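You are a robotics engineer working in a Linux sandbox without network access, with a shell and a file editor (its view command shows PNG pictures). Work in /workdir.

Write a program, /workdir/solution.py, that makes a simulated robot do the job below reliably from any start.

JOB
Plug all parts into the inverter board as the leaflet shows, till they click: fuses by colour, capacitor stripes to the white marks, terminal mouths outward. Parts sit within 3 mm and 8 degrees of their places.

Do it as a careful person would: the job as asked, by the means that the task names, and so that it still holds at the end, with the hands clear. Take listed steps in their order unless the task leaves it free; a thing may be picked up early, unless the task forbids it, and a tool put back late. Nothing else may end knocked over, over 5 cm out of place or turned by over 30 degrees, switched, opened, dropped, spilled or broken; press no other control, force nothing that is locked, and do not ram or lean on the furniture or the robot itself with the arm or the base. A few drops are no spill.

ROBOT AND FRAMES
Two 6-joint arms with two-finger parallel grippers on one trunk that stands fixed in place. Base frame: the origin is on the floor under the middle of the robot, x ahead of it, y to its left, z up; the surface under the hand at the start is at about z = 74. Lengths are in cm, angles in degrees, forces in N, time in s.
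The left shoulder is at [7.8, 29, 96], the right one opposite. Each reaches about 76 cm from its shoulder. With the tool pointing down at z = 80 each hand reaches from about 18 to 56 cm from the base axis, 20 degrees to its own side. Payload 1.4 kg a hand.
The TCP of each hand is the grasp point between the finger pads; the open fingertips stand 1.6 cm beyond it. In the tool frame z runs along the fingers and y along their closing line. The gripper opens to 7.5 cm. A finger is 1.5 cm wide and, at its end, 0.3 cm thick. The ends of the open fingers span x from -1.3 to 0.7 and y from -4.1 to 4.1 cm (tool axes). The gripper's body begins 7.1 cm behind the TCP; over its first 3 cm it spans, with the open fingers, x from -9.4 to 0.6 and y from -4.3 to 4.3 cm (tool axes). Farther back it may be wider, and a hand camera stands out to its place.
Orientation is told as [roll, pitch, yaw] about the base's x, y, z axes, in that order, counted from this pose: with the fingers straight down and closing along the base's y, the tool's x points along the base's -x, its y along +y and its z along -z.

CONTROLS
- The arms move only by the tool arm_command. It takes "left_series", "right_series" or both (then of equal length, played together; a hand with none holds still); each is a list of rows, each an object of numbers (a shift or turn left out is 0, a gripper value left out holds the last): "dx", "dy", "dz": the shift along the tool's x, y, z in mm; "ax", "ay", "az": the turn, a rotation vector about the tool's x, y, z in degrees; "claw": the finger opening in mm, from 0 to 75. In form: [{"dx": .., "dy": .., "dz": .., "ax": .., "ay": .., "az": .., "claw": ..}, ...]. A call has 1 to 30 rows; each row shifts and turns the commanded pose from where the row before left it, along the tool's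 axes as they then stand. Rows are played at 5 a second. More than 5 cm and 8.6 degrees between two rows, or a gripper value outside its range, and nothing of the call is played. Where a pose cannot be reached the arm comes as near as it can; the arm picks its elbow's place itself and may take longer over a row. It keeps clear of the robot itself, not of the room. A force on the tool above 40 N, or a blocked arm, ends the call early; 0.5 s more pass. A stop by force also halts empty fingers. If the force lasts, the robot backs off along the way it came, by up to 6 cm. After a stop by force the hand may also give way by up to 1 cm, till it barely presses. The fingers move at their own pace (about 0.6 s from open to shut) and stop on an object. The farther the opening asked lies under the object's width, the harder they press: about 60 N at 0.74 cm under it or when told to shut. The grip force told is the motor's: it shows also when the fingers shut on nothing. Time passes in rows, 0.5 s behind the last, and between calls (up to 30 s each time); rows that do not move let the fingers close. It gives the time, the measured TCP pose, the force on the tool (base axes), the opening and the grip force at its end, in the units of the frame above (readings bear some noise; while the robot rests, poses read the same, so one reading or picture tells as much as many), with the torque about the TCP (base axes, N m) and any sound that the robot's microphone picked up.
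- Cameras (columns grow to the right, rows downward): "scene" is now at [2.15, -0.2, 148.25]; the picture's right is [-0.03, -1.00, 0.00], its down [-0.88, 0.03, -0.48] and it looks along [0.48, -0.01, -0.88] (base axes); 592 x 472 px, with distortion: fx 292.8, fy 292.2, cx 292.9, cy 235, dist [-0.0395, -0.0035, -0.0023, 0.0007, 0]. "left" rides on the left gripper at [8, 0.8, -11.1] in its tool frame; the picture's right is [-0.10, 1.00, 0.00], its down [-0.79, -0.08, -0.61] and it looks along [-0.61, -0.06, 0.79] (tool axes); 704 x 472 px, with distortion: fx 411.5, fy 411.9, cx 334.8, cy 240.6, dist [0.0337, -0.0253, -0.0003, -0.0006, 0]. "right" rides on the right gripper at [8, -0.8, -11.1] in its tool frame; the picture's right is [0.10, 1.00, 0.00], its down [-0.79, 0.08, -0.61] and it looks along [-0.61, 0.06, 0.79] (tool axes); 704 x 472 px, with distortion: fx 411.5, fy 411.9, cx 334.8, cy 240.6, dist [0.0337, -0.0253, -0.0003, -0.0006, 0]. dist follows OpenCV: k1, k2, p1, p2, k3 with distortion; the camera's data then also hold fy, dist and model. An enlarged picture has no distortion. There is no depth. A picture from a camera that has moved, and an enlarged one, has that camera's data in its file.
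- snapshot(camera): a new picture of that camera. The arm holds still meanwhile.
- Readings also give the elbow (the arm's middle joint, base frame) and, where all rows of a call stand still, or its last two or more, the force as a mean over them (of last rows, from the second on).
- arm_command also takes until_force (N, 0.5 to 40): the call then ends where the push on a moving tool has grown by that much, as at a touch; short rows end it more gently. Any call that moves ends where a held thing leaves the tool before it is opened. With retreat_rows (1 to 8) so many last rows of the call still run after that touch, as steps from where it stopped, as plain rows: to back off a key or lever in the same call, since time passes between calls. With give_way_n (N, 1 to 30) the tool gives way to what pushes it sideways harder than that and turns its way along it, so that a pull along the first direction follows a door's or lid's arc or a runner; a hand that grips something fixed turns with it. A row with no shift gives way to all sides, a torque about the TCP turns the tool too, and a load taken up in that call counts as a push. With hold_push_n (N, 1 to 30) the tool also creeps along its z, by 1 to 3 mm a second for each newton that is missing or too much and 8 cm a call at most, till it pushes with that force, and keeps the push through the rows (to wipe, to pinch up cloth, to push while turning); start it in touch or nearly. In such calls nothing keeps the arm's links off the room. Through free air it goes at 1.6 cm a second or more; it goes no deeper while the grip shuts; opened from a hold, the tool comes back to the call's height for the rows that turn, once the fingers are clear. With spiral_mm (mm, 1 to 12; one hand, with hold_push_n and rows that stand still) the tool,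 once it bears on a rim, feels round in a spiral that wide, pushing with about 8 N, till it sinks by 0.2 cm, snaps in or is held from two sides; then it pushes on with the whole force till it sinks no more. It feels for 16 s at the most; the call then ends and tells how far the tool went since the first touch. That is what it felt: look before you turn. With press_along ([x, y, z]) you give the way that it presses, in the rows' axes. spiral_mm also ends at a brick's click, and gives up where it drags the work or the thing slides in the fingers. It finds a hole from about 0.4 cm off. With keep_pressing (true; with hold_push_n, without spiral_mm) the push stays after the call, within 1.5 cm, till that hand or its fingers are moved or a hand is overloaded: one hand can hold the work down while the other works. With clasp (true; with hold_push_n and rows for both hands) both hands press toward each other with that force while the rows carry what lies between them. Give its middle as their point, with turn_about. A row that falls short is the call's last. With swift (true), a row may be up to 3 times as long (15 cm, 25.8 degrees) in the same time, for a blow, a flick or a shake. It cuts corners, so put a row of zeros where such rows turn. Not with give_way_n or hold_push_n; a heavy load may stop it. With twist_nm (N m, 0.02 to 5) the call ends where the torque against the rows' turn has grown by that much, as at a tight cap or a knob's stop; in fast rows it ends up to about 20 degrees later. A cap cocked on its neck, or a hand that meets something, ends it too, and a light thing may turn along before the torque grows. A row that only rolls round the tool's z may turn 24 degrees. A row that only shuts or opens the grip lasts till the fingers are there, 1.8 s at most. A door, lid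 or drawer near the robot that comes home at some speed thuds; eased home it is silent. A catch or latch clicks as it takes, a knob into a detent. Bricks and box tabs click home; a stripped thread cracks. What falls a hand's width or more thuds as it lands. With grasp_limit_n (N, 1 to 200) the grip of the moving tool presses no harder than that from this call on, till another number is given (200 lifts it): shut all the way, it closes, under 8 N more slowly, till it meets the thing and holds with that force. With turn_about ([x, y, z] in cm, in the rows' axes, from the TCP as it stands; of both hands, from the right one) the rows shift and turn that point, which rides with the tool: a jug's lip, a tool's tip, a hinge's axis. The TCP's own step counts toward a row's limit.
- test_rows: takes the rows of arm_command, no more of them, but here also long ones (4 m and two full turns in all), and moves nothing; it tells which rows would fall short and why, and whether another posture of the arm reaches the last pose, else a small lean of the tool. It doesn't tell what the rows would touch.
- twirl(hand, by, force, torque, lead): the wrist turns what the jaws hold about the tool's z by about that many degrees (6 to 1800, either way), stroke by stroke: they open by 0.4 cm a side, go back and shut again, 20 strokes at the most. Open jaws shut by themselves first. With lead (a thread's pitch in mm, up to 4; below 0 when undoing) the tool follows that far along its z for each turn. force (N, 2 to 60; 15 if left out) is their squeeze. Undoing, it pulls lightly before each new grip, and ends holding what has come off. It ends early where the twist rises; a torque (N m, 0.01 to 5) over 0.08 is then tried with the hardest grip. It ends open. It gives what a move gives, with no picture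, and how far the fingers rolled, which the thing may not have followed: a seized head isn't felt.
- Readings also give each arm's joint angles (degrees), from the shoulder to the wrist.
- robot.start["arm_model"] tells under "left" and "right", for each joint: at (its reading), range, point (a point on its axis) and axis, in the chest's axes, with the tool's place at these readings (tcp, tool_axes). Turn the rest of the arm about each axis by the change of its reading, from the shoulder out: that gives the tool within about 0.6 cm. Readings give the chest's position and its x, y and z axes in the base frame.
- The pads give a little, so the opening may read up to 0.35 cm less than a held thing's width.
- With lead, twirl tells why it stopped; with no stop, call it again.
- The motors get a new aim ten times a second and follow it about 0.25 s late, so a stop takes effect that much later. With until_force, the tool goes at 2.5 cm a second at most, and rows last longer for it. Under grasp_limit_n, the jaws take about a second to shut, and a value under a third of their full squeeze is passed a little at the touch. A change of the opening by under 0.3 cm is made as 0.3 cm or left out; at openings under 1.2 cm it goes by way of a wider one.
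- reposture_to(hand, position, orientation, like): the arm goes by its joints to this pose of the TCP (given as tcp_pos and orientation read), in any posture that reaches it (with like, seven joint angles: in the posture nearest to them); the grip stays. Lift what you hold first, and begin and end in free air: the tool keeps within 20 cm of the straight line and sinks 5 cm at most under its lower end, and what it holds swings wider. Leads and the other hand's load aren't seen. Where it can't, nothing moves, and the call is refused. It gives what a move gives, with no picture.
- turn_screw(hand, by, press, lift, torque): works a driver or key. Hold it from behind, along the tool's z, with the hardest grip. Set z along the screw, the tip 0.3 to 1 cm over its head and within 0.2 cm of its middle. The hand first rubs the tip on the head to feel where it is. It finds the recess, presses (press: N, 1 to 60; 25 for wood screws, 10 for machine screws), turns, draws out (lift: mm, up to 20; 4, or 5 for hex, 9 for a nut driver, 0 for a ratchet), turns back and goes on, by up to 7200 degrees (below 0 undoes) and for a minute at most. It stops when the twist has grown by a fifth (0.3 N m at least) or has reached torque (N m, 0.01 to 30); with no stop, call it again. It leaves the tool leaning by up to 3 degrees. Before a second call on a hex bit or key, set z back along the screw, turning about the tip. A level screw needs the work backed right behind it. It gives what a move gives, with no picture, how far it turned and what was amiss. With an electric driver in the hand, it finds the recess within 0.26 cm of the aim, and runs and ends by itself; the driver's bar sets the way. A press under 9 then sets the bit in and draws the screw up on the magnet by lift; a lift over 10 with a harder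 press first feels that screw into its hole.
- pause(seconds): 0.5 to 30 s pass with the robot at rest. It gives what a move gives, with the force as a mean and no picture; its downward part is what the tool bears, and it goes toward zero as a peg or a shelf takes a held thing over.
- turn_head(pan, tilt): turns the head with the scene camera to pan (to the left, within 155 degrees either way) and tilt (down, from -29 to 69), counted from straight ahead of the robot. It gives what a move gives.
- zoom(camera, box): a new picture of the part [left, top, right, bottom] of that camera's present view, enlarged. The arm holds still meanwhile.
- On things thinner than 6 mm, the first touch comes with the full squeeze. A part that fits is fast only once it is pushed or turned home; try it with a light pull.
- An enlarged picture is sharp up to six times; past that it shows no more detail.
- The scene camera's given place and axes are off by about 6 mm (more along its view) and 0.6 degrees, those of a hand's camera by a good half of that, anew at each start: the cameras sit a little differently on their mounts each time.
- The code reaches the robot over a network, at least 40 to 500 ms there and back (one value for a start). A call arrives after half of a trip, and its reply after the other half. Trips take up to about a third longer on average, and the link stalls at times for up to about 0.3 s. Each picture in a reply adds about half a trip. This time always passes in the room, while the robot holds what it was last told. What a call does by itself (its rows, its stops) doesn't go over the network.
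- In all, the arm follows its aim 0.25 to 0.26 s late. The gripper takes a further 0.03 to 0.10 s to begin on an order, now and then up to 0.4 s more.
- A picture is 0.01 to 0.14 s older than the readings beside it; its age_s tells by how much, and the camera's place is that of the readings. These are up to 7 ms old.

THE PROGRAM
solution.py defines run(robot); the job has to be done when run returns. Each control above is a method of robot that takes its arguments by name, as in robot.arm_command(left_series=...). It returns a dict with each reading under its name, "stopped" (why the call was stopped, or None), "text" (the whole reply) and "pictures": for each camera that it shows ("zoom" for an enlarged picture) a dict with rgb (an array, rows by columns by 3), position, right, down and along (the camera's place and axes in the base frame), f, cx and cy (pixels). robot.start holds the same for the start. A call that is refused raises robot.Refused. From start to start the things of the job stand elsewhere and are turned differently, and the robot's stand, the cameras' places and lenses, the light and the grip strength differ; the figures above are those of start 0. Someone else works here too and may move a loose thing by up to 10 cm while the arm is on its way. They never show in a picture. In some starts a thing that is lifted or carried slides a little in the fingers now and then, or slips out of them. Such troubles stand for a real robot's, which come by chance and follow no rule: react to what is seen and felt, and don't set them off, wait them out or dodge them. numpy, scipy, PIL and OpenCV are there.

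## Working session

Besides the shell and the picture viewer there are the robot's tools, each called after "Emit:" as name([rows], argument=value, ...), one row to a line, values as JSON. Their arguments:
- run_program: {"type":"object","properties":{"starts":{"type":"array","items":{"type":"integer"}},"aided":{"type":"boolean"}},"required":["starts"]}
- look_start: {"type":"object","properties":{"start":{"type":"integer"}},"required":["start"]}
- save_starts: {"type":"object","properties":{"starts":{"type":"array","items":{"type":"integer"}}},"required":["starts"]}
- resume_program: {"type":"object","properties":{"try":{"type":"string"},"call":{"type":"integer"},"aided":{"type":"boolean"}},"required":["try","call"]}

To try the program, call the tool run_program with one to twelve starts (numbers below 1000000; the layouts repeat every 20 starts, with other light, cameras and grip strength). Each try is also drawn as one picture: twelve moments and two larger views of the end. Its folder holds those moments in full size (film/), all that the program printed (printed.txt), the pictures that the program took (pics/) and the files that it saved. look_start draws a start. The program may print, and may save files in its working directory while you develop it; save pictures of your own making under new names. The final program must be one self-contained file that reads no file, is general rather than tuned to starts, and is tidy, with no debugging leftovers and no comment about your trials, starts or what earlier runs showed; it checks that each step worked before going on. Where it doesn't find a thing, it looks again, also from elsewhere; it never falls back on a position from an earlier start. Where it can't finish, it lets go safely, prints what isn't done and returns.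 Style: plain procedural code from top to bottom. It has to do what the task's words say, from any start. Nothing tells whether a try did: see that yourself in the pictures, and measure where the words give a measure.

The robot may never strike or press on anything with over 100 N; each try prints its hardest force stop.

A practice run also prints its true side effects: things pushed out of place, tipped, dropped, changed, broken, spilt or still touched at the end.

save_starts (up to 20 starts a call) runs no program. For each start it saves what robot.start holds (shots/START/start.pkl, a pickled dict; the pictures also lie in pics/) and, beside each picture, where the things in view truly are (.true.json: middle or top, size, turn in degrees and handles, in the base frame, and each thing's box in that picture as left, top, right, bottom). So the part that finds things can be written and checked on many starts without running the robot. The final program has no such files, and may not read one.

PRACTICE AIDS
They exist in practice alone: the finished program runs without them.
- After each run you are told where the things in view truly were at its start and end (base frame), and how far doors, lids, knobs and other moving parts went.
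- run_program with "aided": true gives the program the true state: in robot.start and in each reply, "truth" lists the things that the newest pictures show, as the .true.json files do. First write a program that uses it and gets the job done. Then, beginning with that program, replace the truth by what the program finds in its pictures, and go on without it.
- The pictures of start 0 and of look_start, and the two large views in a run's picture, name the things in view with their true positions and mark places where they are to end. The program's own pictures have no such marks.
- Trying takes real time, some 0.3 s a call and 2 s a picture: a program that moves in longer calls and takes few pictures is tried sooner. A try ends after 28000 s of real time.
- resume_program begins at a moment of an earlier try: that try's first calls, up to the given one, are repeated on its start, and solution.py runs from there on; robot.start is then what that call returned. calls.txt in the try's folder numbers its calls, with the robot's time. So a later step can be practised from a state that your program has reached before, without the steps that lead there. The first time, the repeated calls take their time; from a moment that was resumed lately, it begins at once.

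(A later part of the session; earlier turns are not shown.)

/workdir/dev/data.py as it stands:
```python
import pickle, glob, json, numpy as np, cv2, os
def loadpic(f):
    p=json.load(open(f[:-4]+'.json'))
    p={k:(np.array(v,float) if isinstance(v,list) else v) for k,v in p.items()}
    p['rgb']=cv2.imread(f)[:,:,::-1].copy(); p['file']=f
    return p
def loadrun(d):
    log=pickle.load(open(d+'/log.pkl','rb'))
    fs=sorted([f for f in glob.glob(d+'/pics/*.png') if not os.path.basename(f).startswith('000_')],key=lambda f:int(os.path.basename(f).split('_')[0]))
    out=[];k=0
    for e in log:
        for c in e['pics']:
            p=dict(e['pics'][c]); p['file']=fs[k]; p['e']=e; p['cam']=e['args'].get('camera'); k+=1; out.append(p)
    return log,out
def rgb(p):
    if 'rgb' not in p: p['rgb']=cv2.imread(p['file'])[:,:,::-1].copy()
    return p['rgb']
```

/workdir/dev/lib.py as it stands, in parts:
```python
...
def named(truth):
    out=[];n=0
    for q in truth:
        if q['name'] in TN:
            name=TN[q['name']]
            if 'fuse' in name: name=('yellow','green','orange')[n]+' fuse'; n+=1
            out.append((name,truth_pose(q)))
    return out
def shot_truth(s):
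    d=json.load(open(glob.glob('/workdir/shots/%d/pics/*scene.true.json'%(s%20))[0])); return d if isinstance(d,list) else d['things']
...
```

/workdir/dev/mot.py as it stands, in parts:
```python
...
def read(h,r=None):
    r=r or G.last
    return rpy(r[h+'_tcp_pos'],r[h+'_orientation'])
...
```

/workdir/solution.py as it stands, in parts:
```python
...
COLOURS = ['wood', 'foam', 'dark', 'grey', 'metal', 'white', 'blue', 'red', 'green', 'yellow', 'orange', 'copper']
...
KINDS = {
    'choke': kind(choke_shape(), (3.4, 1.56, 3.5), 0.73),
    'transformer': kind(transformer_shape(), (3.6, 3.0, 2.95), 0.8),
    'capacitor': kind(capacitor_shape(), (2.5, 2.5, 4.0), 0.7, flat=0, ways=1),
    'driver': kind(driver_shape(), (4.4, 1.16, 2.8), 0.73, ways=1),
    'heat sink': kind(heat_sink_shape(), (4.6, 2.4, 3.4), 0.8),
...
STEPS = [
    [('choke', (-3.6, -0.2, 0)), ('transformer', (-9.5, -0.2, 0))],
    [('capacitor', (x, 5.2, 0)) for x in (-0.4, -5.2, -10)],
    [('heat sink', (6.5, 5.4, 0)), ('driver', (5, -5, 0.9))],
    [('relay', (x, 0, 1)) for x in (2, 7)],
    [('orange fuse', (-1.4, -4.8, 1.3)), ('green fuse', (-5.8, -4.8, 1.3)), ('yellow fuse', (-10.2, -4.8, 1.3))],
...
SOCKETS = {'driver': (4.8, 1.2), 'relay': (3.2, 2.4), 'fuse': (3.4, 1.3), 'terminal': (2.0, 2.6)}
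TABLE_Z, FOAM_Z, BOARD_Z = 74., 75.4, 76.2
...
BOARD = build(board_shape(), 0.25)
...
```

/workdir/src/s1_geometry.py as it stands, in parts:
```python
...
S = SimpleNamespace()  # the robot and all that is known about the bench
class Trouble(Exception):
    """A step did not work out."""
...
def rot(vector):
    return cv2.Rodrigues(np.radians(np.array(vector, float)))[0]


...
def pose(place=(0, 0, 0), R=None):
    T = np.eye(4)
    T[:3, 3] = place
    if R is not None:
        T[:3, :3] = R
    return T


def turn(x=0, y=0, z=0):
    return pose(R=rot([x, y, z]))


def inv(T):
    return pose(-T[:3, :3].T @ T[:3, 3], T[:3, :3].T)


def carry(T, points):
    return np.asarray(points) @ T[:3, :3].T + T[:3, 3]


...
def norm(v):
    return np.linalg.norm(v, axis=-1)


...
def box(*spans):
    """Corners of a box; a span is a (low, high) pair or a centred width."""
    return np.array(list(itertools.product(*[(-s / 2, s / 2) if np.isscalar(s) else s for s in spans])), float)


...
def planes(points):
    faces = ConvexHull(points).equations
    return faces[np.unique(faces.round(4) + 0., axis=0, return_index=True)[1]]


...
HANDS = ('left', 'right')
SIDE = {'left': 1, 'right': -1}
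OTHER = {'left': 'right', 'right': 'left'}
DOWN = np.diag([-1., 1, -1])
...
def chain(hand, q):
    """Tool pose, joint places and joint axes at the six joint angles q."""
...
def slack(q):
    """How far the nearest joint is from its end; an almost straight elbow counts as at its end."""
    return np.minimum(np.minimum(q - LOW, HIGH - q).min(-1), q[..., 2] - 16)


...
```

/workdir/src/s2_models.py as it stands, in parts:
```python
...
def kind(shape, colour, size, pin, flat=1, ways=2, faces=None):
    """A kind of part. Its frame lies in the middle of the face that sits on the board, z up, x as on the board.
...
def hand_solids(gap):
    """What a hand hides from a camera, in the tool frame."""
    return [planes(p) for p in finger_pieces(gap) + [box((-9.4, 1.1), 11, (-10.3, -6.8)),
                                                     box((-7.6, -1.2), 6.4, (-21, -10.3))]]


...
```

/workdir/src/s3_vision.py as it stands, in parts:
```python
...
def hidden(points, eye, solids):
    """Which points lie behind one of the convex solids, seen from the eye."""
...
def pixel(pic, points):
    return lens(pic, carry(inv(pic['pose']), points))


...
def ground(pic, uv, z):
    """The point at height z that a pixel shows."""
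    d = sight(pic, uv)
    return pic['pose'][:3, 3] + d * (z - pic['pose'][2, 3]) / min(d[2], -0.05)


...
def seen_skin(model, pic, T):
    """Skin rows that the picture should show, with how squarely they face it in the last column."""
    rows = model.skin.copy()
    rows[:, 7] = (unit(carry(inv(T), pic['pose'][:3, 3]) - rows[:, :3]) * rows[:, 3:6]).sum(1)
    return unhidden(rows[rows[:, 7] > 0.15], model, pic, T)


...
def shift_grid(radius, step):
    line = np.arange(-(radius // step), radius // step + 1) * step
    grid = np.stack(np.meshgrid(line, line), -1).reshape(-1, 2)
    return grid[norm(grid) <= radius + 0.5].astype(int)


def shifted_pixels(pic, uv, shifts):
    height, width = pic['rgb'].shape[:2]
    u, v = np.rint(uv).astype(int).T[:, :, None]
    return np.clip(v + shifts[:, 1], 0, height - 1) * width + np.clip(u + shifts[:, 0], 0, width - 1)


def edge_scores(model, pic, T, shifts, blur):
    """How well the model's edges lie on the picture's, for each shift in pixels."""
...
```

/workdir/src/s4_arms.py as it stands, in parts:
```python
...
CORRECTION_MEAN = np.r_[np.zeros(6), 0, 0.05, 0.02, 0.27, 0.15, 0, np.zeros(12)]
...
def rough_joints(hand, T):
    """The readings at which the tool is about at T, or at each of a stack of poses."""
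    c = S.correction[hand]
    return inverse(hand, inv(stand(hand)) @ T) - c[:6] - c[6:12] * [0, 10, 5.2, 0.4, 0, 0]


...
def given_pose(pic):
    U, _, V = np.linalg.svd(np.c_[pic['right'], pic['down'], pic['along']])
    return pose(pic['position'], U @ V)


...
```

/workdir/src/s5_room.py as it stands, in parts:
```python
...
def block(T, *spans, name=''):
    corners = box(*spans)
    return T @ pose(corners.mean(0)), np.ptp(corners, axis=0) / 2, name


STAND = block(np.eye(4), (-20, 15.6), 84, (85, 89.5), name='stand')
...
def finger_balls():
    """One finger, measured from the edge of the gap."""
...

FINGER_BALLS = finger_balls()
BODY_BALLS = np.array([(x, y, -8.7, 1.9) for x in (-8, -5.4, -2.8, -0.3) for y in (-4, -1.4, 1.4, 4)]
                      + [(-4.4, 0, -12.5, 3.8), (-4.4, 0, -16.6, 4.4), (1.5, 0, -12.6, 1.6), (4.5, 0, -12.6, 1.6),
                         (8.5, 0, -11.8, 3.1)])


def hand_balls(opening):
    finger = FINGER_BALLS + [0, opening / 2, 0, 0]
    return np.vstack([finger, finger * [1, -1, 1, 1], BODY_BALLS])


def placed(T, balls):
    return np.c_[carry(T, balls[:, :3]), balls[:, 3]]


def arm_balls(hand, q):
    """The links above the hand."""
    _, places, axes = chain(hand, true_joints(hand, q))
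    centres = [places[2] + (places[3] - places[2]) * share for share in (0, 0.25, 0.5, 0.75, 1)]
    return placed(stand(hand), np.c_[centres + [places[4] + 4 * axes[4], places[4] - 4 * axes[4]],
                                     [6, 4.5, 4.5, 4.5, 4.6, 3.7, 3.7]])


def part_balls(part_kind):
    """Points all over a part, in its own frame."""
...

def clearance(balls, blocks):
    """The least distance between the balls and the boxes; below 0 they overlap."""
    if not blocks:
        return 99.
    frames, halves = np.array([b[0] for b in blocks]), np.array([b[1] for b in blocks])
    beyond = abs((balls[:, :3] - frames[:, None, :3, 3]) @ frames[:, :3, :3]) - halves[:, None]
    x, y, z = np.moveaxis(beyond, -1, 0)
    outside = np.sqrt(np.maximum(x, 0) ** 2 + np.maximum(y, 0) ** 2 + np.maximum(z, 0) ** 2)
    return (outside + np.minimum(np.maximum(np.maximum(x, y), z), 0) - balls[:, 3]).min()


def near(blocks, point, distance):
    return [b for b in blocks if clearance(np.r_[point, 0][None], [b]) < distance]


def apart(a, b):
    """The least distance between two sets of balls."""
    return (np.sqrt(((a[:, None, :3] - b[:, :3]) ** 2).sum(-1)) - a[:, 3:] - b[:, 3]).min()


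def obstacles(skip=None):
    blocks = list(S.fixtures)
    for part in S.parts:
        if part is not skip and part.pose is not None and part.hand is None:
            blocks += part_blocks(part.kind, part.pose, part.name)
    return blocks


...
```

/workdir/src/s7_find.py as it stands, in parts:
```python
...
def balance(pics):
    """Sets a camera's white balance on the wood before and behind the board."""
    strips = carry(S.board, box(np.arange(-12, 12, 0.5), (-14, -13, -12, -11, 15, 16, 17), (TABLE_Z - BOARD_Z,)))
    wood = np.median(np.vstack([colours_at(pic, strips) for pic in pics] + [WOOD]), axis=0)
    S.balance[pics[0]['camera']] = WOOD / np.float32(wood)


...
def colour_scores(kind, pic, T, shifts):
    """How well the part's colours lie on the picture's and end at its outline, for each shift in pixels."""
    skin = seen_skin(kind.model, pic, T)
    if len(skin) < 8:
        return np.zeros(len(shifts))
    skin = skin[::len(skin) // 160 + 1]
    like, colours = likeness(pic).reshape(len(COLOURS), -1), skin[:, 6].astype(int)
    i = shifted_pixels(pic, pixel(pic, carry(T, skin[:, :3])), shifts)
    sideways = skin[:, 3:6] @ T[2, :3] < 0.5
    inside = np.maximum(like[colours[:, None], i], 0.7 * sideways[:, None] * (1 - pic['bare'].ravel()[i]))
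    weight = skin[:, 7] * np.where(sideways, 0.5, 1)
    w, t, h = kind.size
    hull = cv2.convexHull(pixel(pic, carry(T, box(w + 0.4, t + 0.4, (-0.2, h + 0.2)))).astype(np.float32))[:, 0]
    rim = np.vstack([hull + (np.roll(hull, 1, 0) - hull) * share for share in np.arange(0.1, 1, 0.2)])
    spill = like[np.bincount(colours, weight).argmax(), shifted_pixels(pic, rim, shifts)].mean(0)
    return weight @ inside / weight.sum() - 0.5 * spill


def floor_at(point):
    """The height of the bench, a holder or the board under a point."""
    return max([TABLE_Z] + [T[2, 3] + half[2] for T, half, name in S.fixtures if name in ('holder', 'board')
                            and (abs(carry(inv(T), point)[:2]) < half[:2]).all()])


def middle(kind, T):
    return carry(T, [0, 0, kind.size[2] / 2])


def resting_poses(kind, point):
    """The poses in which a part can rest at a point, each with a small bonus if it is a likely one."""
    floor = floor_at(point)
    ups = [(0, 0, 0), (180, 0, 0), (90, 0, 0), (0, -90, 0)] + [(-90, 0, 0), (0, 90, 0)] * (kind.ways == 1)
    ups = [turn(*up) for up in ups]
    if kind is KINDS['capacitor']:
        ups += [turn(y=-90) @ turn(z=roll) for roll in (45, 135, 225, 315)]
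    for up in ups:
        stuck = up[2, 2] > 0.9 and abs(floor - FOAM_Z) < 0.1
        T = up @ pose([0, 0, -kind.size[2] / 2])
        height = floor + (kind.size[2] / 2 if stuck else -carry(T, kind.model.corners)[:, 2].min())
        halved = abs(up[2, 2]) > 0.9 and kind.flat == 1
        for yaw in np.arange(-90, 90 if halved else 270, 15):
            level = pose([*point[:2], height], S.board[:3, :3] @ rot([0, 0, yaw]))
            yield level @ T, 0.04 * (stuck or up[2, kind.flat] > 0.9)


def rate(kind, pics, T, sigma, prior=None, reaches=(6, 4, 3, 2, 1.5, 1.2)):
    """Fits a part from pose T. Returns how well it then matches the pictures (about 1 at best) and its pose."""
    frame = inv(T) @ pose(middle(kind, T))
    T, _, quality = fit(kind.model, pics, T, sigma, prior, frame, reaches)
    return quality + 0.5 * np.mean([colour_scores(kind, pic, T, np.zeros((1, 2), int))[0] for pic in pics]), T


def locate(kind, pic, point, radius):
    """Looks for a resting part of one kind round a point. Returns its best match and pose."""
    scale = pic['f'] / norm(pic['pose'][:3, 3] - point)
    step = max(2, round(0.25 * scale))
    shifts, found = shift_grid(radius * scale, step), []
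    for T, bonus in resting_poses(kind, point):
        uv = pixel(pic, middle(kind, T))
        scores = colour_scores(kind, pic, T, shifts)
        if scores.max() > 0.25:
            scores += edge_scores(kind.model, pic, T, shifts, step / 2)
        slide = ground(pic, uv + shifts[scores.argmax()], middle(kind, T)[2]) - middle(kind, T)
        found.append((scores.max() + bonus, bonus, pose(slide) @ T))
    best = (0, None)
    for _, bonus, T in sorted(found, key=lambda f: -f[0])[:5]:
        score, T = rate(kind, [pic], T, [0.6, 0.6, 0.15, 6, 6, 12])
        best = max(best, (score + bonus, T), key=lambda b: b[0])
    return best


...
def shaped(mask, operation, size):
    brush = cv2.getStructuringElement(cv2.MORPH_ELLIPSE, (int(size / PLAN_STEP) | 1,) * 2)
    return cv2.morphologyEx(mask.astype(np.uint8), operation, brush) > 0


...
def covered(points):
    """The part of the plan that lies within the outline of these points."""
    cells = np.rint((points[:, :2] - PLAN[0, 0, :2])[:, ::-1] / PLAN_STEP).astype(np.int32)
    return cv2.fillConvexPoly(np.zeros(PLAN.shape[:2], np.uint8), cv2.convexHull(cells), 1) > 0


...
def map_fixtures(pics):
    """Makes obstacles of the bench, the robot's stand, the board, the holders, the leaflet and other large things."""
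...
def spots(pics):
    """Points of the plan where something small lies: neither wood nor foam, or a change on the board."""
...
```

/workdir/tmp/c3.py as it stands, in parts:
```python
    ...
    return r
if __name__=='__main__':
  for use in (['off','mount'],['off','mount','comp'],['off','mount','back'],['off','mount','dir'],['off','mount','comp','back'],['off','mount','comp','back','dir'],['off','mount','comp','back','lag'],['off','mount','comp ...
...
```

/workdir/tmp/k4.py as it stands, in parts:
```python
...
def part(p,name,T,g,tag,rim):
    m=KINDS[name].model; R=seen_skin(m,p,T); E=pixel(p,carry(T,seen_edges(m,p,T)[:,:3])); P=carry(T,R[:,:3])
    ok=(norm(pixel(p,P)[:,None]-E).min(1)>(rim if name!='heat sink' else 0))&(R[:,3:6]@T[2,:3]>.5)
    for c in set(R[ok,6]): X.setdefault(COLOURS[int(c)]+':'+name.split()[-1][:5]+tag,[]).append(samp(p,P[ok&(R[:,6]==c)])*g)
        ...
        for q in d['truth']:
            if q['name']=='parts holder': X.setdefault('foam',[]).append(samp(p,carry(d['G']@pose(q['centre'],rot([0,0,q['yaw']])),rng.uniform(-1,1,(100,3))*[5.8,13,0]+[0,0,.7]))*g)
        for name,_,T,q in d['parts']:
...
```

```bash
cd /workdir && python3 - <<'E'
s=open('src/s7_find.py').read()
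s=s.replace("""    spill = like[np.bincount(colours, weight).argmax(), shifted_pixels(pic, rim, shifts)].mean(0)
    return weight @ inside / weight.sum() - 0.5 * spill
""","""    i = shifted_pixels(pic, rim, shifts)
    spill = np.maximum(like[COLOURS.index(kind.colour), i], 0.8 - 0.8 * pic['bare'].ravel()[i]).mean(0)
    return weight @ inside / weight.sum() - 0.7 * spill
""")
s=s.replace('''def resting_poses(kind, point):
    """The poses in which a part can rest at a point, each with a small bonus if it is a likely one."""
    floor = floor_at(point)
''','''def resting_poses(kind, point, floor):
    """The poses in which a part can rest on a floor, each with a small bonus if it is a likely one."""
''')
s=s.replace("""    for T, bonus in resting_poses(kind, point):
""","""    floors = {round(floor_at(point + shift), 1) for shift in box((-2.5, 0, 2.5), (-2.5, 0, 2.5), (0,))}
    for T, bonus in itertools.chain(*[resting_poses(kind, point, floor) for floor in floors]):
""")
s=s.replace("""        found.append((scores.max() + bonus, bonus, pose(slide) @ T))
""","""        found.append((scores.max() + bonus - unlikely(kind, pose(slide) @ T), bonus, pose(slide) @ T))
""")
s=s.replace("best = max(best, (score + bonus, T), key","best = max(best, (score + bonus - unlikely(kind, T), T), key")
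s=s.replace('''def locate(''','''def unlikely(kind, T):
    """A penalty for a pose in which a part would be sunk into what it rests on, or hang above it."""
    body, point = part_balls(kind)[:27], middle(kind, T)
    sunk = -clearance(placed(T, body), S.fixtures)
    hanging = carry(T, kind.model.corners)[:, 2].min() - floor_at(point)
    return 0.5 * np.clip(sunk - 0.3, 0, 1) + 0.3 * np.clip(hanging - 0.5, 0, 1)


def locate(''')
open('src/s7_find.py','w').write(s)
E
export OMP_NUM_THREADS=1; (python3 tmp/d2.py 0 3 4 6 7 > tmp/a.txt 2>&1 & python3 tmp/d2.py 8 9 11 13 14 > tmp/b.txt 2>&1; wait); cat tmp/a.txt tmp/b.txt | sed -E 's/ERR \[[^]]*\]/ERR/g; s/\*\*none@\[[^]]*\] [a-z ]+ 0\.[0-5][0-9];? //g'
```

```text
0 15 31s tran 1.07/0.81; heat 0.92/0.75; driv 1.11/0.40; rela 1.11/0.65; gree 1.06/0.71; capa 1.17/0.52; yell 1.15/0.48; capa 1.04/0.67; capa 1.04/0.66; term 1.00/0.76; term 1.04/0.73; chok 1.02/0.59; rela 0.75/0.63 ERR; oran 1.00/0.37; **none@[63. 19.] relay 0.67 MISSED []
3 17 44s tran 0.98/0.74; heat 0.97/0.74; rela 1.19/0.68; rela 1.11/0.67; gree 1.02/0.80; capa 1.05/0.39 ERR; capa 0.85/0.67 ERR; driv 0.97/0.53; capa 1.05/0.69; oran 0.98/0.52; term 1.01/0.78; term 1.03/0.81; yell 0.86/0.56; chok 0.91/0.55 ERR; **none@[64. 22.] relay 0.63; MISSED []
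4 15 35s heat 0.98/0.81; rela 1.17/0.62; driv 1.08/0.66; tran 1.13/0.84; capa 1.19/0.62; capa 1.11/0.62; oran 1.19/0.30; capa 1.08/0.63; term 0.97/0.86 ERR; chok 1.05/0.63; term 0.95/0.69; rela 0.76/0.61 ERR; gree 1.03/0.68; yell 0.99/0.70; MISSED []
6 18 35s heat 1.10/0.71; **none@[ 69. -30.] relay 1.16; tran 1.01/0.72; driv 0.82/0.00; gree 1.05/0.84; rela 1.06/0.64 ERR; capa 1.18/0.59; capa 1.08/0.63; term 1.08/0.85; capa 1.06/0.63; term 1.08/0.73; chok 0.98/0.67; yell 0.94/0.69; oran 1.00/0.40; **none@[ 40. -30.] driver 0.81 MISSED []
7 15 34s heat 0.98/0.87; rela 1.20/0.65; capa 1.19/0.47; capa 1.07/0.38; driv 0.99/0.31 ERR; tran 0.95/0.71; yell 1.13/0.50; capa 1.07/0.63 ERR; gree 1.07/0.83; chok 0.99/0.71; term 1.08/0.75; term 1.06/0.71; rela 0.71/0.63 ERR; oran 1.03/0.38; MISSED []
8 15 43s heat 1.01/0.81; rela 1.13/0.68; driv 1.10/0.48; rela 1.07/0.63; tran 1.06/0.81; capa 1.16/0.51; capa 1.08/0.60 ERR; yell 1.11/0.46; capa 1.06/0.62; term 1.05/0.70; term 1.07/0.77; gree 1.05/0.61; chok 0.98/0.60; **none@[60. 19.] relay 0.66; oran 0.77/0.34 MISSED []
9 23 44s heat 0.97/0.82; rela 1.13/0.59; **none@[ 61. -25.] transformer 1.07; rela 1.13/0.81; capa 1.03/0.69 ERR; gree 1.02/0.83; capa 1.00/0.45 ERR; driv 1.08/0.00; term 1.07/0.86; oran 1.08/0.54; capa 1.07/0.65; term 1.06/0.88; chok 0.97/0.66; yell 1.00/0.56; **none@[ 30. -30.] driver 0.63; **none@[ 40. -29.] driver 0.84; **none@[ 36. -29.] driver 0.86; MISSED []
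11 16 36s tran 1.12/0.81; heat 0.84/0.81 ERR; rela 1.12/0.65; driv 1.12/0.33; capa 1.22/0.50; rela 1.22/0.66; capa 1.08/0.72; oran 1.09/0.60; capa 1.06/0.72; term 1.08/0.74; term 1.11/0.80; gree 1.06/0.66; chok 0.99/0.64; yell 0.96/0.68; **none@[63. 21.] relay 0.60 MISSED []
13 15 37s heat 0.94/0.82; capa 1.08/0.51; driv 1.08/0.51; rela 1.07/0.70; tran 0.99/0.72; rela 1.08/0.70; term 0.99/0.85 ERR; capa 1.05/0.64; capa 1.06/0.63; gree 1.03/0.67; yell 0.99/0.70; term 0.79/0.64 ERR; chok 0.86/0.48; MISSED ['orange fuse']
14 21 45s driv 1.08/0.00; capa 0.89/0.56 ERR; heat 0.93/0.89; capa 1.19/0.56; tran 1.10/0.88; rela 1.18/0.76; oran 0.98/0.43; capa 1.03/0.64; term 1.00/0.78; term 1.01/0.79 ERR; gree 1.02/0.64; yell 0.92/0.66; rela 1.17/0.68; chok 0.85/0.68; **none@[68. 15.] relay 0.61; **none@[ 33. -23.] driver 0.63; **none@[30. 16.] relay 0.60; MISSED []
```

```bash
cd /workdir && cat > tmp/d3.py <<'E'
exec(open('/workdir/dev/lib.py').read())
D=pickle.load(open('tmp/surv.pkl','rb'))
for s,name,near_ in ((0,'relay',(35,-32)),(3,'capacitor',(51,28)),(9,'driver',(36,-29)),(11,'heat sink',(51,-42))):
    d=D[s]; S.board=d['board']; S.balance={}; S.lens={'scene':d['whole']}; S.parts=[]
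    balance([d['whole']]); map_fixtures(d['tiles']); P=spots(d['tiles'])
    for p in d['tiles']: p['hiders']=[planes(carry(T,box(*(2*h-.1)))) for T,h,n in S.fixtures if n in('holder','board','base','stand')]
    pt=P[norm(P[:,:2]-near_).argmin()]; k=KINDS[name]
    pic=max(d['tiles'],key=lambda p:-abs((pixel(p,pt)-[296,236])/[296,236]).max())
    n,_,T,_=min(d['parts'],key=lambda x:norm((middle(KINDS[x[0]],x[2])-pt)[:2]))
    sc,F=locate(k,pic,pt,1.8)
    print(s,pt,middle(k,T),'true',rate(k,[pic],T,[.6,.6,.15,6,6,12])[0],unlikely(k,T),'found',sc,middle(k,F),F[2,:3],len(seen_skin(k.model,pic,F)),len(seen_skin(k.model,dict(pic,hiders=[]),F)))
E
python3 tmp/d3.py
```

```text
0 [ 36.8 -33.6  75. ] [ 35.24 -31.9   77.  ] true 0.9803274149333294 0.0 found 0.7479117701884186 [ 35.44 -32.37  76.78] [ 1.    0.02 -0.01] 209 209
3 [54.6 30.4 75. ] [52.24 28.99 77.33] true 0.9829600971874505 0.0 found 0.8461088428866134 [52.66 29.24 76.69] [ 0.03 -0.02  1.  ] 163 171
9 [ 35.8 -29.4  75. ] [ 32.52 -39.27  76.81] true 0.25504604009911247 0.0 found 0.8583077986765606 [ 35.92 -30.94  74.56] [-0.  -1.   0.1] 51 203
11 [ 50.8 -41.8  75. ] [ 49.11 -39.85  77.15] true 0.8690024320812584 0.0 found 0.8376617634559526 [ 50.32 -41.25  75.22] [-0.08  1.    0.01] 355 498
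```

```bash
cd /workdir && python3 - <<'E'
s=open('src/s7_find.py').read()
s=s.replace('''def resting_poses(kind, point, floor):
    """The poses in which a part can rest on a floor, each with a small bonus if it is a likely one."""
''','''def resting_poses(kind, floor):
    """The poses in which a part can rest on a floor at the origin, each with a small bonus if it is a likely one."""
''')
s=s.replace("level = pose([*point[:2], height], S.board[:3, :3] @ rot([0, 0, yaw]))\n            yield level @ T,","yield pose([0, 0, height], S.board[:3, :3] @ rot([0, 0, yaw])) @ T,")
a=s.index("    floors = {round");b=s.index("    best = (0, None)")
s=s[:a]+'''    uv = pixel(pic, point)

    def slid(T, shift):
        return pose(ground(pic, uv + shift, middle(kind, T)[2]) - middle(kind, T)) @ T

    floors = {round(floor_at(ground(pic, uv, z) + shift), 1) for z in (75, 77) for shift in box(3, 3, (0,))}
    for T, bonus in itertools.chain(*[resting_poses(kind, floor) for floor in floors]):
        T = slid(T, 0)
        scores = colour_scores(kind, pic, T, shifts)
        if scores.max() > 0.15:
            scores += edge_scores(kind.model, pic, T, shifts, step / 2)
            T = slid(T, shifts[scores.argmax()])
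            found.append((scores.max() + bonus - unlikely(kind, pic, T), bonus, T))
'''+s[b:]
s=s.replace("score + bonus - unlikely(kind, T), T)","score + bonus - unlikely(kind, pic, T), T)")
a=s.index("def unlikely");b=s.index("def locate")
s=s[:a]+'''def unlikely(kind, pic, T):
    """A penalty for a pose in which a part would be sunk into what it rests on, hang above it or be mostly hidden."""
    body = placed(T, part_balls(kind)[:27])
    sunk = -clearance(body, S.fixtures)
    hanging = carry(T, kind.model.corners)[:, 2].min() - floor_at(middle(kind, T))
    unseen = hidden((body[:, :3] + middle(kind, T)) / 2, pic['pose'][:3, 3], pic['hiders']).mean()
    return 0.5 * np.clip(sunk - 0.3, 0, 1) + 0.3 * np.clip(hanging - 0.5, 0, 1) + np.clip(unseen - 0.5, 0, 1)


'''+s[b:]
open('src/s7_find.py','w').write(s)
E
export OMP_NUM_THREADS=1; (python3 tmp/d2.py 0 3 4 6 7 > tmp/a.txt 2>&1 & python3 tmp/d2.py 8 9 11 13 14 > tmp/b.txt 2>&1; wait); cat tmp/a.txt tmp/b.txt | sed -E 's/ERR \[[^]]*\]/ERR/g; s/\*\*none@\[[^]]*\] [a-z ]+ 0\.[0-5][0-9];? //g; s/[a-z]{4} 1\.[0-9]+\/[0-9.]+; //g'
```

```text
0 15 34s heat 0.92/0.74; **none@[63. 19.] relay 0.68 MISSED []
3 17 39s tran 0.98/0.76; heat 0.97/0.75; capa 1.06/0.37 ERR; driv 0.97/0.53; oran 0.98/0.52; yell 0.86/0.60; chok 0.91/0.57 ERR; **none@[64. 22.] relay 0.62; MISSED []
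4 15 24s heat 0.98/0.73; term 0.97/0.86 ERR; term 0.95/0.68; yell 0.99/0.70; MISSED []
6 18 21s **none@[ 69. -30.] relay 1.16; driv 0.82/0.00; rela 1.06/0.66 ERR; chok 0.97/0.65; yell 0.93/0.69; MISSED []
7 15 18s heat 0.98/0.80; driv 1.11/0.37 ERR; tran 0.95/0.78; capa 1.07/0.64 ERR; MISSED []
8 15 43s capa 1.08/0.41 ERR; chok 0.95/0.59; **none@[60. 19.] relay 0.66; oran 0.77/0.48 MISSED []
9 23 36s heat 0.97/0.82; **none@[ 61. -25.] transformer 1.09; capa 1.00/0.44 ERR; chok 0.98/0.65; MISSED []
11 16 22s heat 0.91/0.79; chok 0.99/0.65; yell 0.97/0.68; **none@[63. 21.] relay 0.60 MISSED []
13 15 22s heat 0.94/0.82; term 0.99/0.84 ERR; yell 0.99/0.70; term 0.80/0.64 ERR; chok 0.86/0.47; MISSED ['orange fuse']
14 21 26s capa 1.05/0.58 ERR; heat 0.93/0.88; oran 0.98/0.51; term 1.01/0.77 ERR; yell 0.92/0.66; chok 0.87/0.70; **none@[68. 15.] relay 0.61; MISSED []
```

```bash
cd /workdir && python3 - <<'E'
s=open('src/s5_room.py').read()
a=s.index("def hand_balls");b=s.index("def arm_balls")
s=s[:a]+'''HAND_BALLS = np.vstack([FINGER_BALLS, FINGER_BALLS * [1, -1, 1, 1], BODY_BALLS])
JAW = np.repeat([0.5, -0.5, 0], [len(FINGER_BALLS), len(FINGER_BALLS), len(BODY_BALLS)])[:, None] * [0, 1, 0, 0]


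def hand_balls(opening):
    return HAND_BALLS + np.multiply.outer(opening, JAW)


def placed(T, balls):
    """Balls carried to a pose, or to each of a stack of poses."""
    points = balls[..., :3] @ np.swapaxes(T[..., :3, :3], -1, -2) + T[..., None, :3, 3]
    return np.concatenate([points, np.broadcast_to(balls[..., 3:], (*points.shape[:-1], 1))], -1)


'''+s[b:]
s=s.replace("FINGER_BALLS = finger_balls()\nBODY","FINGER_BALLS = finger_balls()\nBODY").replace("(8.5, 0, -11.8, 3.1)])\n\n\nHAND_BALLS","(8.5, 0, -11.8, 3.1)])\nHAND_BALLS")
a=s.index("def clearance");b=s.index("def near")
s=s[:a]+'''def clearance(balls, blocks):
    """The least distance between a set of balls (or each of a stack of sets) and the boxes; below 0 they overlap."""
    balls = balls.astype(np.float32)
    frames, halves = (np.array([b[k] for b in blocks], np.float32) for k in (0, 1))
    x, y, z = (abs(balls[..., :3] @ frames[:, :3, k].T - (frames[:, :3, k] * frames[:, :3, 3]).sum(1)) - halves[:, k]
               for k in range(3))
    outside = np.sqrt(np.maximum(x, 0) ** 2 + np.maximum(y, 0) ** 2 + np.maximum(z, 0) ** 2)
    return (outside + np.minimum(np.maximum(np.maximum(x, y), z), 0) - balls[..., 3:]).min((-1, -2))


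'''+s[b:]
open('src/s5_room.py','w').write(s)
E
cat > src/s8_plan.py <<'E'


# ---------------------------------------------------------------- choosing grasps
# A grasp is the tool's pose in the part's frame, with the width between the fingers and a cost; lower is better.

PAD = np.array([(x, 0, z) for z in np.arange(1.375, -1.3, -0.25)
                for x in np.arange(0.45, np.interp(z, (-1.33, 1.5), (-2.6, -0.73)), -0.25)])
PAD_POINT = pose([0.15, 0, -1.05])  # from the point that is gripped to the TCP
BACK = pose([0, 0, -3.6])           # from a grasp to where its approach begins
SPARE = 0.5                         # room on each side of a part for fingers that open or take it from the other hand


def stations(low, high):
    reach = max((high - low) / 2 - 0.5, 0.15)
    return (low + high) / 2 + np.linspace(-reach, reach, 2 * int(np.ceil(min(reach / 0.45, 3))) + 1)


def grasps_of(kind):
    """All grasps with the pads flat on two faces of a part. 'aside' is the grip's distance from the part's z axis."""
    if not hasattr(kind, 'grasps'):
        table = []
        spins = range(0, 90, 15) if kind is KINDS['capacitor'] else [0]
        for spin, axis, angle, flip in itertools.product(spins, (0, 1), range(0, 360, 10), (1, -1)):
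            low, high = kind.faces[axis].min(0), kind.faces[axis].max(0)
            y = flip * np.eye(3)[axis]
            z = rot(y * angle) @ [0, 0, -1]
            G = np.array([pose(point, np.c_[np.cross(y, z), y, z]) @ PAD_POINT for point in
                          box(*[(0,) if k == axis else stations(low[k], high[k]) for k in range(3)])])
            pad = placed(G, np.c_[PAD, PAD[:, 1]])[..., :3]
            on = ((pad > low) & (pad < high)).all(-1)
            area, centre = on.sum(1) / 16, (pad * on[..., None]).sum(1) / np.maximum(on.sum(1), 1)[:, None]
            cost = 3 * np.maximum(1 - area / 2.4, 0) ** 2 + 0.4 * norm(centre - [0, 0, kind.size[2] / 2]) ** 2
            table += [(turn(z=spin) @ G[k], high[axis] - low[axis], cost[k], norm(centre[k, :2]))
                      for k in np.flatnonzero(area > 0.7)]
        kind.grasps = SimpleNamespace(**dict(zip(('pose', 'width', 'cost', 'aside'), map(np.array, zip(*table)))))
    return kind.grasps


def loose_grasps(kind, T):
    """Grasps from any side, good enough to move a resting part to a better place."""
    table, corners, centre = [], carry(T, kind.model.corners), middle(kind, T)
    for yaw, lean, short in itertools.product(range(0, 360, 10), range(-48, 49, 8), (0, 0.7)):
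        R = rot([0, 0, yaw]) @ rot([0, lean, 0]) @ DOWN
        across = (corners - centre) @ R[:, 1]
        askew = np.degrees(np.arccos(min(abs(R[:, 1] @ T[:3, :3]).max(), 1)))
        point = centre + R[:, 1] * (across.max() + across.min()) / 2 - short * R[:, 2] * [1.4, 1.4, 0]
        point[2] = max(corners[:, 2].max() - 1.3, corners[:, 2].min() + 0.55 + 0.006 * abs(lean))
        on_pins = abs(R[:, 1] @ T[:3, 2]) > 0.7
        table.append((inv(T) @ pose(point, R) @ PAD_POINT, np.ptp(across), 3 + (askew / 15) ** 2 + on_pins + 2 * short))
    return SimpleNamespace(**dict(zip(('pose', 'width', 'cost'), map(np.array, zip(*table)))))


def strain(hand, poses):
    """The cost of the arm's posture at each pose: it moves finely only well within its reach."""
    q = rough_joints(hand, poses)
    cost = (np.maximum(14 - slack(q), 0) / 8) ** 2 + (np.maximum(44 - q[..., 2], 0) / 14) ** 2
    return np.where(slack(q) > 1, cost, np.inf)


def lean(poses):
    return np.degrees(np.arccos(np.clip(-poses[..., 2, 2], -1, 1)))


def squeeze(room, least, ample):
    """The cost of having only so much room."""
    return np.where(room > least, 4 * (np.maximum(ample - room, 0) / (ample - least)) ** 2, np.inf)


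def best_of(hand, grasps, cost, room_cost, count):
    """The cheapest grasps, as (cost, hand, pose, width); the room round them is checked only as far as needed."""
    order, chosen = np.argsort(cost)[:np.isfinite(cost).sum()], []
    for first in range(0, len(order), 150):
        some = order[first:first + 150]
        if len(chosen) >= count and cost[some[0]] > chosen[count - 1][0]:
            break
        chosen += [(c, hand, grasps.pose[k], grasps.width[k]) for k, c in zip(some, cost[some] + room_cost(some)) if c < 99]
        chosen.sort(key=lambda c: c[0])
    return chosen[:count]


def round_about(part, point):
    """The obstacles near a point. What is right under it is sunk a little, since the fingertips may touch that."""
    blocks = []
    for T, half, name in near(obstacles(part), point, 24):
        under = abs(T[2, 3] + half[2] - floor_at(point)) < 0.01
        blocks.append((pose([0, 0, -0.45 * under]) @ T, half, name))
    return blocks


def pick_opening(poses, widths, blocks):
    """The opening with which to go down on a part at each pose, and its cost."""
    costs = [squeeze(np.minimum(*[clearance(placed(P, hand_balls(widths + 2 * spare)), blocks)
                                  for P in (poses, poses @ BACK)]), 0.1, 0.55) + extra
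             for spare, extra in ((0.75, 0), (0.35, 1.5))]
    return widths + np.where(costs[0] <= costs[1], 1.5, 0.7), np.minimum(*costs)


def picks(part, T, hand, grasps, count):
    """The best grasps with which a hand can take a part that rests at T."""
    poses, blocks = T @ grasps.pose, round_about(part, middle(part.kind, T))
    cost = grasps.cost + np.where((lean(poses) < 50) & (grasps.width < 6), (lean(poses) / 25) ** 2, np.inf)
    cost += np.max([strain(hand, P) for P in (poses, poses @ BACK, pose([0, 0, 1.5]) @ poses)], axis=0)
    cost += np.array([0] + [4 * (norm(poses[:, :3, 3] - miss[:3, 3]) + norm(poses[:, :3, 0] - miss[:3, 0]) < 0.7)
                            for miss in part.misses], object).sum()
    return best_of(hand, grasps, cost, lambda k: pick_opening(poses[k], grasps.width[k], blocks)[1], count)


def seatings(part, target, hand, grasps, count):
    """The best grasps with which a hand can plug a part in."""
    poses, blocks = target @ grasps.pose, near(obstacles(part), target[:3, 3], 24)
    cost = grasps.cost + 3 * grasps.aside ** 2 + np.where(lean(poses) < 43, (lean(poses) / 20) ** 2, np.inf)
    cost += 1.5 * np.maximum(strain(hand, poses), strain(hand, pose([0, 0, 3]) @ poses))

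    def room_cost(k):
        room = [clearance(placed(poses[k], hand_balls(grasps.width[k] + 2 * s)), blocks) for s in (0, SPARE)]
        return squeeze(np.minimum(*room), 0.2, 0.7)

    return best_of(hand, grasps, cost, room_cost, count)


def between_hands(A, a_width, B, b_width):
    """The room between two hands with grasps A and B (stacks) on one part, while either of them is open."""
    room = []
    for P, p_width, Q, q_width in ((A, a_width, B, b_width), (B, b_width, A, a_width)):
        for p_spare, q_spare in ((0, 2 * SPARE), (2 * SPARE, 0)):
            balls = placed(np.linalg.inv(P) @ Q, hand_balls(q_width + q_spare)).astype(np.float32)
            balls[..., 1] = abs(balls[..., 1])
            for k, faces in enumerate(SHUT_HAND):
                inward = faces[:, 1] * (p_width + p_spare)[:, None, None] / 2 * (k < 3)
                room.append(((balls[..., :3] @ faces[:, :3].T + faces[:, 3] - inward).max(-1) - balls[..., 3]).min(-1))
        room.append(apart(placed(P, BODY_BALLS), placed(Q, BODY_BALLS)) - 1)
    return np.min(room, axis=0)


SHUT_HAND = [faces.astype(np.float32) for faces in hand_solids(0)[3:]]
MEETINGS = np.array([pose(place, R) for place in box((30, 36, 42), (-7, 0, 7), (85, 89, 94))
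                     for R in Rotation.random(1200, random_state=0).as_matrix()])


def meeting(part, giver, A, B):
    """Where a hand with grasp A can give a part to the other with grasp B: (cost, the part's pose)."""
    taker, blocks = OTHER[giver], obstacles(part)
    cost = strain(giver, MEETINGS @ A) + (MEETINGS[:, 2, 3] - 85) / 6 + abs(MEETINGS[:, 0, 3] - 38) / 12
    poses, cost = MEETINGS[cost < 9], cost[cost < 9]
    cost += np.max([strain(taker, poses @ B), strain(taker, poses @ B @ BACK), strain(giver, poses @ A @ BACK)], axis=0)
    for k in np.argsort(cost)[:min(60, np.isfinite(cost).sum())]:
        arms = [np.vstack([arm_balls(hand, rough_joints(hand, poses[k] @ G)), placed(poses[k] @ G, BODY_BALLS),
                           placed(poses[k] @ G @ BACK, BODY_BALLS)]) for hand, G in ((giver, A), (taker, B))]
        if clearance(np.vstack(arms), blocks) > 2.5 and min(apart(arms[0][:7], arms[1]), apart(arms[0], arms[1][:7])) > 3:
            return cost[k], poses[k]
    return np.inf, None


def handover(part, takes, seats, limit):
    """The best pair of a grasp that takes a part and one of the other hand that seats it: (cost, take, seat, where)."""
    best, fitting = (limit, None, None, None), []
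    if not takes or not seats:
        return best
    (a_cost, _, A, a_width), (b_cost, _, B, b_width) = (map(np.array, zip(*grasps)) for grasps in (takes, seats))
    cost = a_cost[:, None] + b_cost + np.where(A[:, :3, 2] @ B[:, :3, 2].T < 0.45, 2, np.inf)
    order = np.argsort(cost, axis=None)[:min((cost < limit).sum(), 9000)]
    for first in range(0, len(order), 300):
        i, j = np.unravel_index(order[first:first + 300], cost.shape)
        if len(fitting) > 20 and cost[i[0], j[0]] > fitting[0][0]:
            break
        total = cost[i, j] + squeeze(between_hands(A[i], a_width[i], B[j], b_width[j]), 0.15, 0.6)
        fitting = sorted(fitting + [f for f in zip(total, i, j) if f[0] < limit])
    tried = []
    for total, i, j in fitting:
        relative = A[i, :3, :3].T @ B[j, :3, :3]
        if total < best[0] and len(tried) < 6 and all(abs(relative - R).max() > 0.3 for R in tried):
            tried.append(relative)
            extra, where = meeting(part, takes[i][1], A[i], B[j])
            best = min(best, (total + extra, takes[i], seats[j], where), key=lambda b: b[0])
    return best


def plan_pick(part, T, seats, hands=HANDS):
    """The best way to take a part that rests at T, straight to its place or by the other hand: (cost, grasp)."""
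    best, grasps = (40, None), grasps_of(part.kind)
    for hand in hands:
        if seats[hand]:
            cost, _, G, width = map(np.array, zip(*seats[hand]))
            direct = picks(part, T, hand, SimpleNamespace(pose=G, width=width, cost=cost), 1)
            best = min([best] + [(take[0], take) for take in direct], key=lambda b: b[0])
    for hand in hands:
        if seats[OTHER[hand]] and best[0] > seats[OTHER[hand]][0][0] + 2:
            pair = handover(part, picks(part, T, hand, grasps, 120), seats[OTHER[hand]], best[0])
            best = pair[:2] if pair[1] else best
    return best


def all_seatings(part, target):
    return {hand: seatings(part, target, hand, grasps_of(part.kind), 160) for hand in HANDS}


def plan_fetch(part, target, hands=HANDS):
    """As plan_pick; but where that is poor, a grasp with which the part can be laid down somewhere better."""
    seats = all_seatings(part, target)
    best = plan_pick(part, part.pose, seats, hands)
    detour = 9 + 3 * part.laid + min([seats[hand][0][0] for hand in HANDS if seats[hand]], default=np.inf)
    for hand, grasps in itertools.product(hands, (grasps_of(part.kind), loose_grasps(part.kind, part.pose))):
        if best[0] > detour:
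            best = min([best] + [(take[0] + detour, take) for take in picks(part, part.pose, hand, grasps, 1)],
                       key=lambda b: b[0])
    return best


def plan_laying(part, target, width):
    """Where a held part is best laid down so that it can be taken anew. Returns its pose there."""
    hand, G, kind, seats = part.hand, inv(part.hold), part.kind, all_seatings(part, target)
    inner = shaped(S.bench, cv2.MORPH_ERODE, 9)[::12, ::12]
    poses = []
    for x, y, _ in PLAN[::12, ::12][inner & (PLAN[::12, ::12, 0] > 23) & (PLAN[::12, ::12, 0] < 58)]:
        floors = {floor_at(corner) for corner in box(5, 5, (0,)) + [x, y, 0]}
        if len(floors) == 1 and max(floors) < FOAM_Z + 0.2 and abs(y) < 26:
            poses.append(pose([x, y, max(floors) - TABLE_Z]))
    rests = [T for T, _ in resting_poses(kind, TABLE_Z) if T[2, 2] < 0.9 and lean(T @ G) < 50]
    poses = (np.array(poses)[:, None] @ np.array(rests[::2] or [np.eye(4)])).reshape(-1, 4, 4)
    wanted = OTHER[min(HANDS, key=lambda h: seats[h][0][0] if seats[h] else 99)]
    cost = np.maximum(strain(hand, poses @ G), strain(hand, poses @ G @ BACK)) + (lean(poses @ G) / 30) ** 2
    cost += abs(norm(poses[:, :2, 3] - [6, 30 * SIDE[wanted]]) - 34) / 5 + 2 * (poses[:, 2, kind.flat] < 0.9)
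    things = [b for b in obstacles(part) if b[2] not in ('bench', 'holder')]
    found = []
    for k in np.argsort(cost)[:min(np.isfinite(cost).sum(), 1500)]:
        T = poses[k]
        if len(found) < 8 and all(norm(T[:3, 3] - F[:3, 3]) > 9 or abs(T - F)[:3, :3].max() > 0.8 for _, F in found) \
                and clearance(placed(T, part_balls(kind)), things) > 2.2 \
                and clearance(placed(T @ G, hand_balls(width + 2 * SPARE)), round_about(part, middle(kind, T))) > 0.15:
            found.append((0.3 * cost[k] + plan_pick(part, T, seats)[0], T))
    if not found:
        raise Trouble('no place to lay the %s down' % part.name)
    return min(found, key=lambda f: f[0])[1]
E
python3 - <<'E'
s=open('/workdir/src/s5_room.py').read()
s=s.replace('''    """The least distance between two sets of balls."""
    return (np.sqrt(((a[:, None, :3] - b[:, :3]) ** 2).sum(-1)) - a[:, 3:] - b[:, 3]).min()''','''    """The least distance between two sets of balls, or between the sets of two stacks."""
    a, b = a[..., :, None, :], b[..., None, :, :]
    return (norm(a[..., :3] - b[..., :3]) - a[..., 3] - b[..., 3]).min((-1, -2))''')
open('/workdir/src/s5_room.py','w').write(s)
E
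cat > tmp/p1.py <<'E'
exec(open('/workdir/dev/lib.py').read())
import time
D=pickle.load(open('tmp/surv.pkl','rb'))
def alltruth(s):
    t=shot_truth(s); return t
def mock(s):
    t=shot_truth(s); H=[q for q in t if q['name']=='parts holder']
    S.correction={h:CORRECTION_MEAN.copy() for h in HANDS}
    pj=json.load(open(glob.glob('/workdir/shots/%d/pics/*scene.json'%s)[0])); p=loadpic(glob.glob('/workdir/shots/%d/pics/*scene.png'%s)[0]); p['pose']=given_pose(p); p['hiders']=[]
    r,g,b=np.moveaxis(p['rgb'].astype(float),-1,0); green=cv2.morphologyEx(((g>1.35*r)&(g>1.1*b)).astype(np.uint8),cv2.MORPH_CLOSE,np.ones((5,5)))
    _,_,st,mid=cv2.connectedComponentsWithStats(green); c=ground(p,mid[1+st[1:,4].argmax()],BOARD_Z)
    cand=[pose([x,y,BOARD_Z],rot([0,0,-90])) for x in(37.5,42.5,47.5) for y in(-9.5,-4.5,.5,5.5)]
    S.board=max(cand,key=lambda T:edge_scores(BOARD,p,T,shift_grid(5,1),1).max()-norm(T[:3,3]-c)*.005)
    S.fixtures = [block(np.eye(4), (0, 200), 400, (0, TABLE_Z), name='bench'), STAND, block(S.board, 30.4, 17.8, (-2.2, -0.9), name='base'), block(S.board, 27, 16, (-2.2, 0), name='board')]
    S.fixtures += [block(S.board @ pose([x, 0, 0]), 1.5, 14, (-1, 0.3), name='clamp') for x in (-13.95, 13.95)]
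    S.fixtures += [block(S.board @ pose([x, y, 0]), *SOCKETS[name.split()[-1]], (0, z), name='socket') for name, (x, y, z) in itertools.chain(*STEPS) if z]
    for q in H: S.fixtures.append(block(pose(q['centre'],rot([0,0,q['yaw']])),12.4,28,1.4,name='holder'))
    bx,by=S.board[:2,3]
    S.fixtures.append(block(pose([bx+22,by,74])@turn(y=10),(0,14),36,(0,29),name='leaflet'))
    S.fixtures.append(block(pose([bx-8,by+43.5,74]),20,12,(0,2.4),name='thing'))
    S.bench=covered(box((bx-21,90),(-41,70),(0,)))
    S.parts=[SimpleNamespace(name=n,kind=KINDS[n],pose=T,hand=None,hold=None,seated=False,misses=[],laid=0) for n,T in named(t)]
if __name__=='__main__':
  for s in map(int,sys.argv[1:]):
    mock(s); out=[]; t0=time.time()
    for name,slot in itertools.chain(*STEPS):
        target=S.board@pose(slot); ps=[p for p in S.parts if p.name==name and not p.seated]
        if not ps: continue
        (c,take),p=min(((plan_fetch(p,target),p) for p in ps),key=lambda x:x[0][0]); txt=name[:4]+':'
        for n in range(3):
            if take is None: txt+='FAIL@%s'%p.pose[:2,3].round(); break
            _,h,G,w=take; seats=all_seatings(p,target); one=SimpleNamespace(pose=G[None],width=np.array([w]),cost=np.zeros(1),aside=np.zeros(1))
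            if seatings(p,target,h,one,1): txt+='%sD%.0f/%d'%(h[0],c,lean(target@G)); break
            r=handover(p,[(0,h,G,w)],seats[OTHER[h]],40)
            if r[1] and r[0]<c+1 and np.abs(G[:2,1]).sum()<1.42 and abs(G[2,1])<.01: txt+='%sH%.0f/%d'%(h[0],c,lean(target@r[2][2])); break
            txt+='%sP%.0f>'%(h[0],c); p.hand=h; p.hold=inv(G)
            try: p.pose=plan_laying(p,target,w)
            except Trouble: txt+='NOLAY'; break
            p.hand=None; p.laid+=1; c,take=plan_fetch(p,target)
        out.append(txt); p.pose=target; p.seated=True; p.hand=None
    print(s,S.board[:2,3],'%.0fs'%(time.time()-t0),' '.join(out),flush=True)
E
export OMP_NUM_THREADS=1; (timeout 550 python3 tmp/p1.py 0 1 2 3 4 > tmp/a.txt 2>&1 & timeout 550 python3 tmp/p1.py 6 7 8 13 14 > tmp/b.txt 2>&1; wait); cat tmp/a.txt tmp/b.txt
```

```text
0 [42.5 -4.5] 71s chok:lH3/0 tran:rP18>rH2/0 capa:rD0/0 capa:lD0/0 capa:lH6/19 heat:rH8/40 driv:rH4/10 rela:rD0/0 rela:rH6/30 oran:lD0/0 gree:lH4/10 yell:lH7/0 term:rD0/0 term:lP10>lH4/10
1 [42.5  5.5] 98s chok:lH5/19 tran:rH3/0 capa:lD0/0 capa:lD0/0 capa:lP11>rH4/0 heat:rH7/30 driv:lH3/10 rela:rH3/0 rela:rH3/10 oran:lD0/0 gree:lH5/19 yell:lH6/19 term:rD0/0 term:rD0/0
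2 [42.5 -9.5] 48s chok:lH4/0 tran:lH2/0 capa:rD0/0 capa:lD1/10 capa:lH7/10 heat:rP10>lH2/0 driv:rH5/19 rela:lH4/0 rela:rH7/40 oran:rH4/10 gree:lH5/0 yell:lD0/0 term:rD0/0 term:rD0/0
3 [42.5  0.5] 59s chok:rH3/0 tran:rP17>rH2/0 capa:lD0/0 capa:lD0/0 capa:rH5/10 heat:rH6/19 driv:rD0/0 rela:rH3/10 rela:rH6/19 oran:lH4/10 gree:lH10/0 yell:lD0/0 term:rD0/0 term:rD0/0
4 [37.5 -4.5] 49s chok:lH3/0 tran:rD0/0 capa:lD0/0 capa:lD0/0 capa:lH4/10 heat:rH4/19 driv:rH4/0 rela:rD0/0 rela:rH4/19 oran:lP11>rH4/10 gree:lD0/0 yell:lD0/0 term:lH7/10 term:rH9/19
6 [47.5 -9.5] 44s chok:lH3/0 tran:rH3/10 capa:rD1/10 capa:rD3/19 capa:lH7/19 heat:lP19>lH2/0 driv:lH3/0 rela:rH8/40 oran:rD0/0 gree:lH6/10 yell:lD0/0 term:rD0/0 term:rP9>lH4/10
7 [47.5 -4.5] 59s chok:lH3/10 tran:rH3/0 capa:lD4/30 capa:rH5/19 capa:lH6/30 heat:FAIL@[ 75. -27.] driv:rH5/19 rela:rD0/0 rela:lP16>lH3/0 oran:lD1/10 gree:lH4/10 yell:lH4/10 term:rD0/0 term:rD0/0
8 [37.5 -4.5] 132s chok:lP13>rH3/0 tran:rP10>rH2/0 capa:lD0/0 capa:lH5/10 capa:lH6/10 heat:rH6/30 driv:lH3/0 rela:rH4/10 rela:rH5/19 oran:lD0/0 gree:lD0/0 yell:lP11>rH4/10 term:rD0/0 term:rD1/0
13 [37.5  0.5] 97s chok:rP15>rH3/0 tran:rH4/0 capa:lD0/0 capa:lD0/0 capa:lH5/19 heat:rP22>lH2/0 driv:rH3/0 rela:lH4/10 rela:lP11>lH3/0 oran:lP13>rH4/10 gree:lD0/0 yell:lD0/0 term:rP17>lH4/10 term:FAIL@[28. -9.]
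14 [47.5 -4.5] 97s chok:lH3/10 tran:rD2/19 capa:lD4/30 capa:lH6/19 capa:lP11>rH4/19 heat:rP15>lH3/10 driv:rP19>lH3/10 rela:lH4/10 rela:rH7/40 oran:lH4/10 gree:lD0/0 yell:lD0/0 term:rD0/0 term:rH9/40
```

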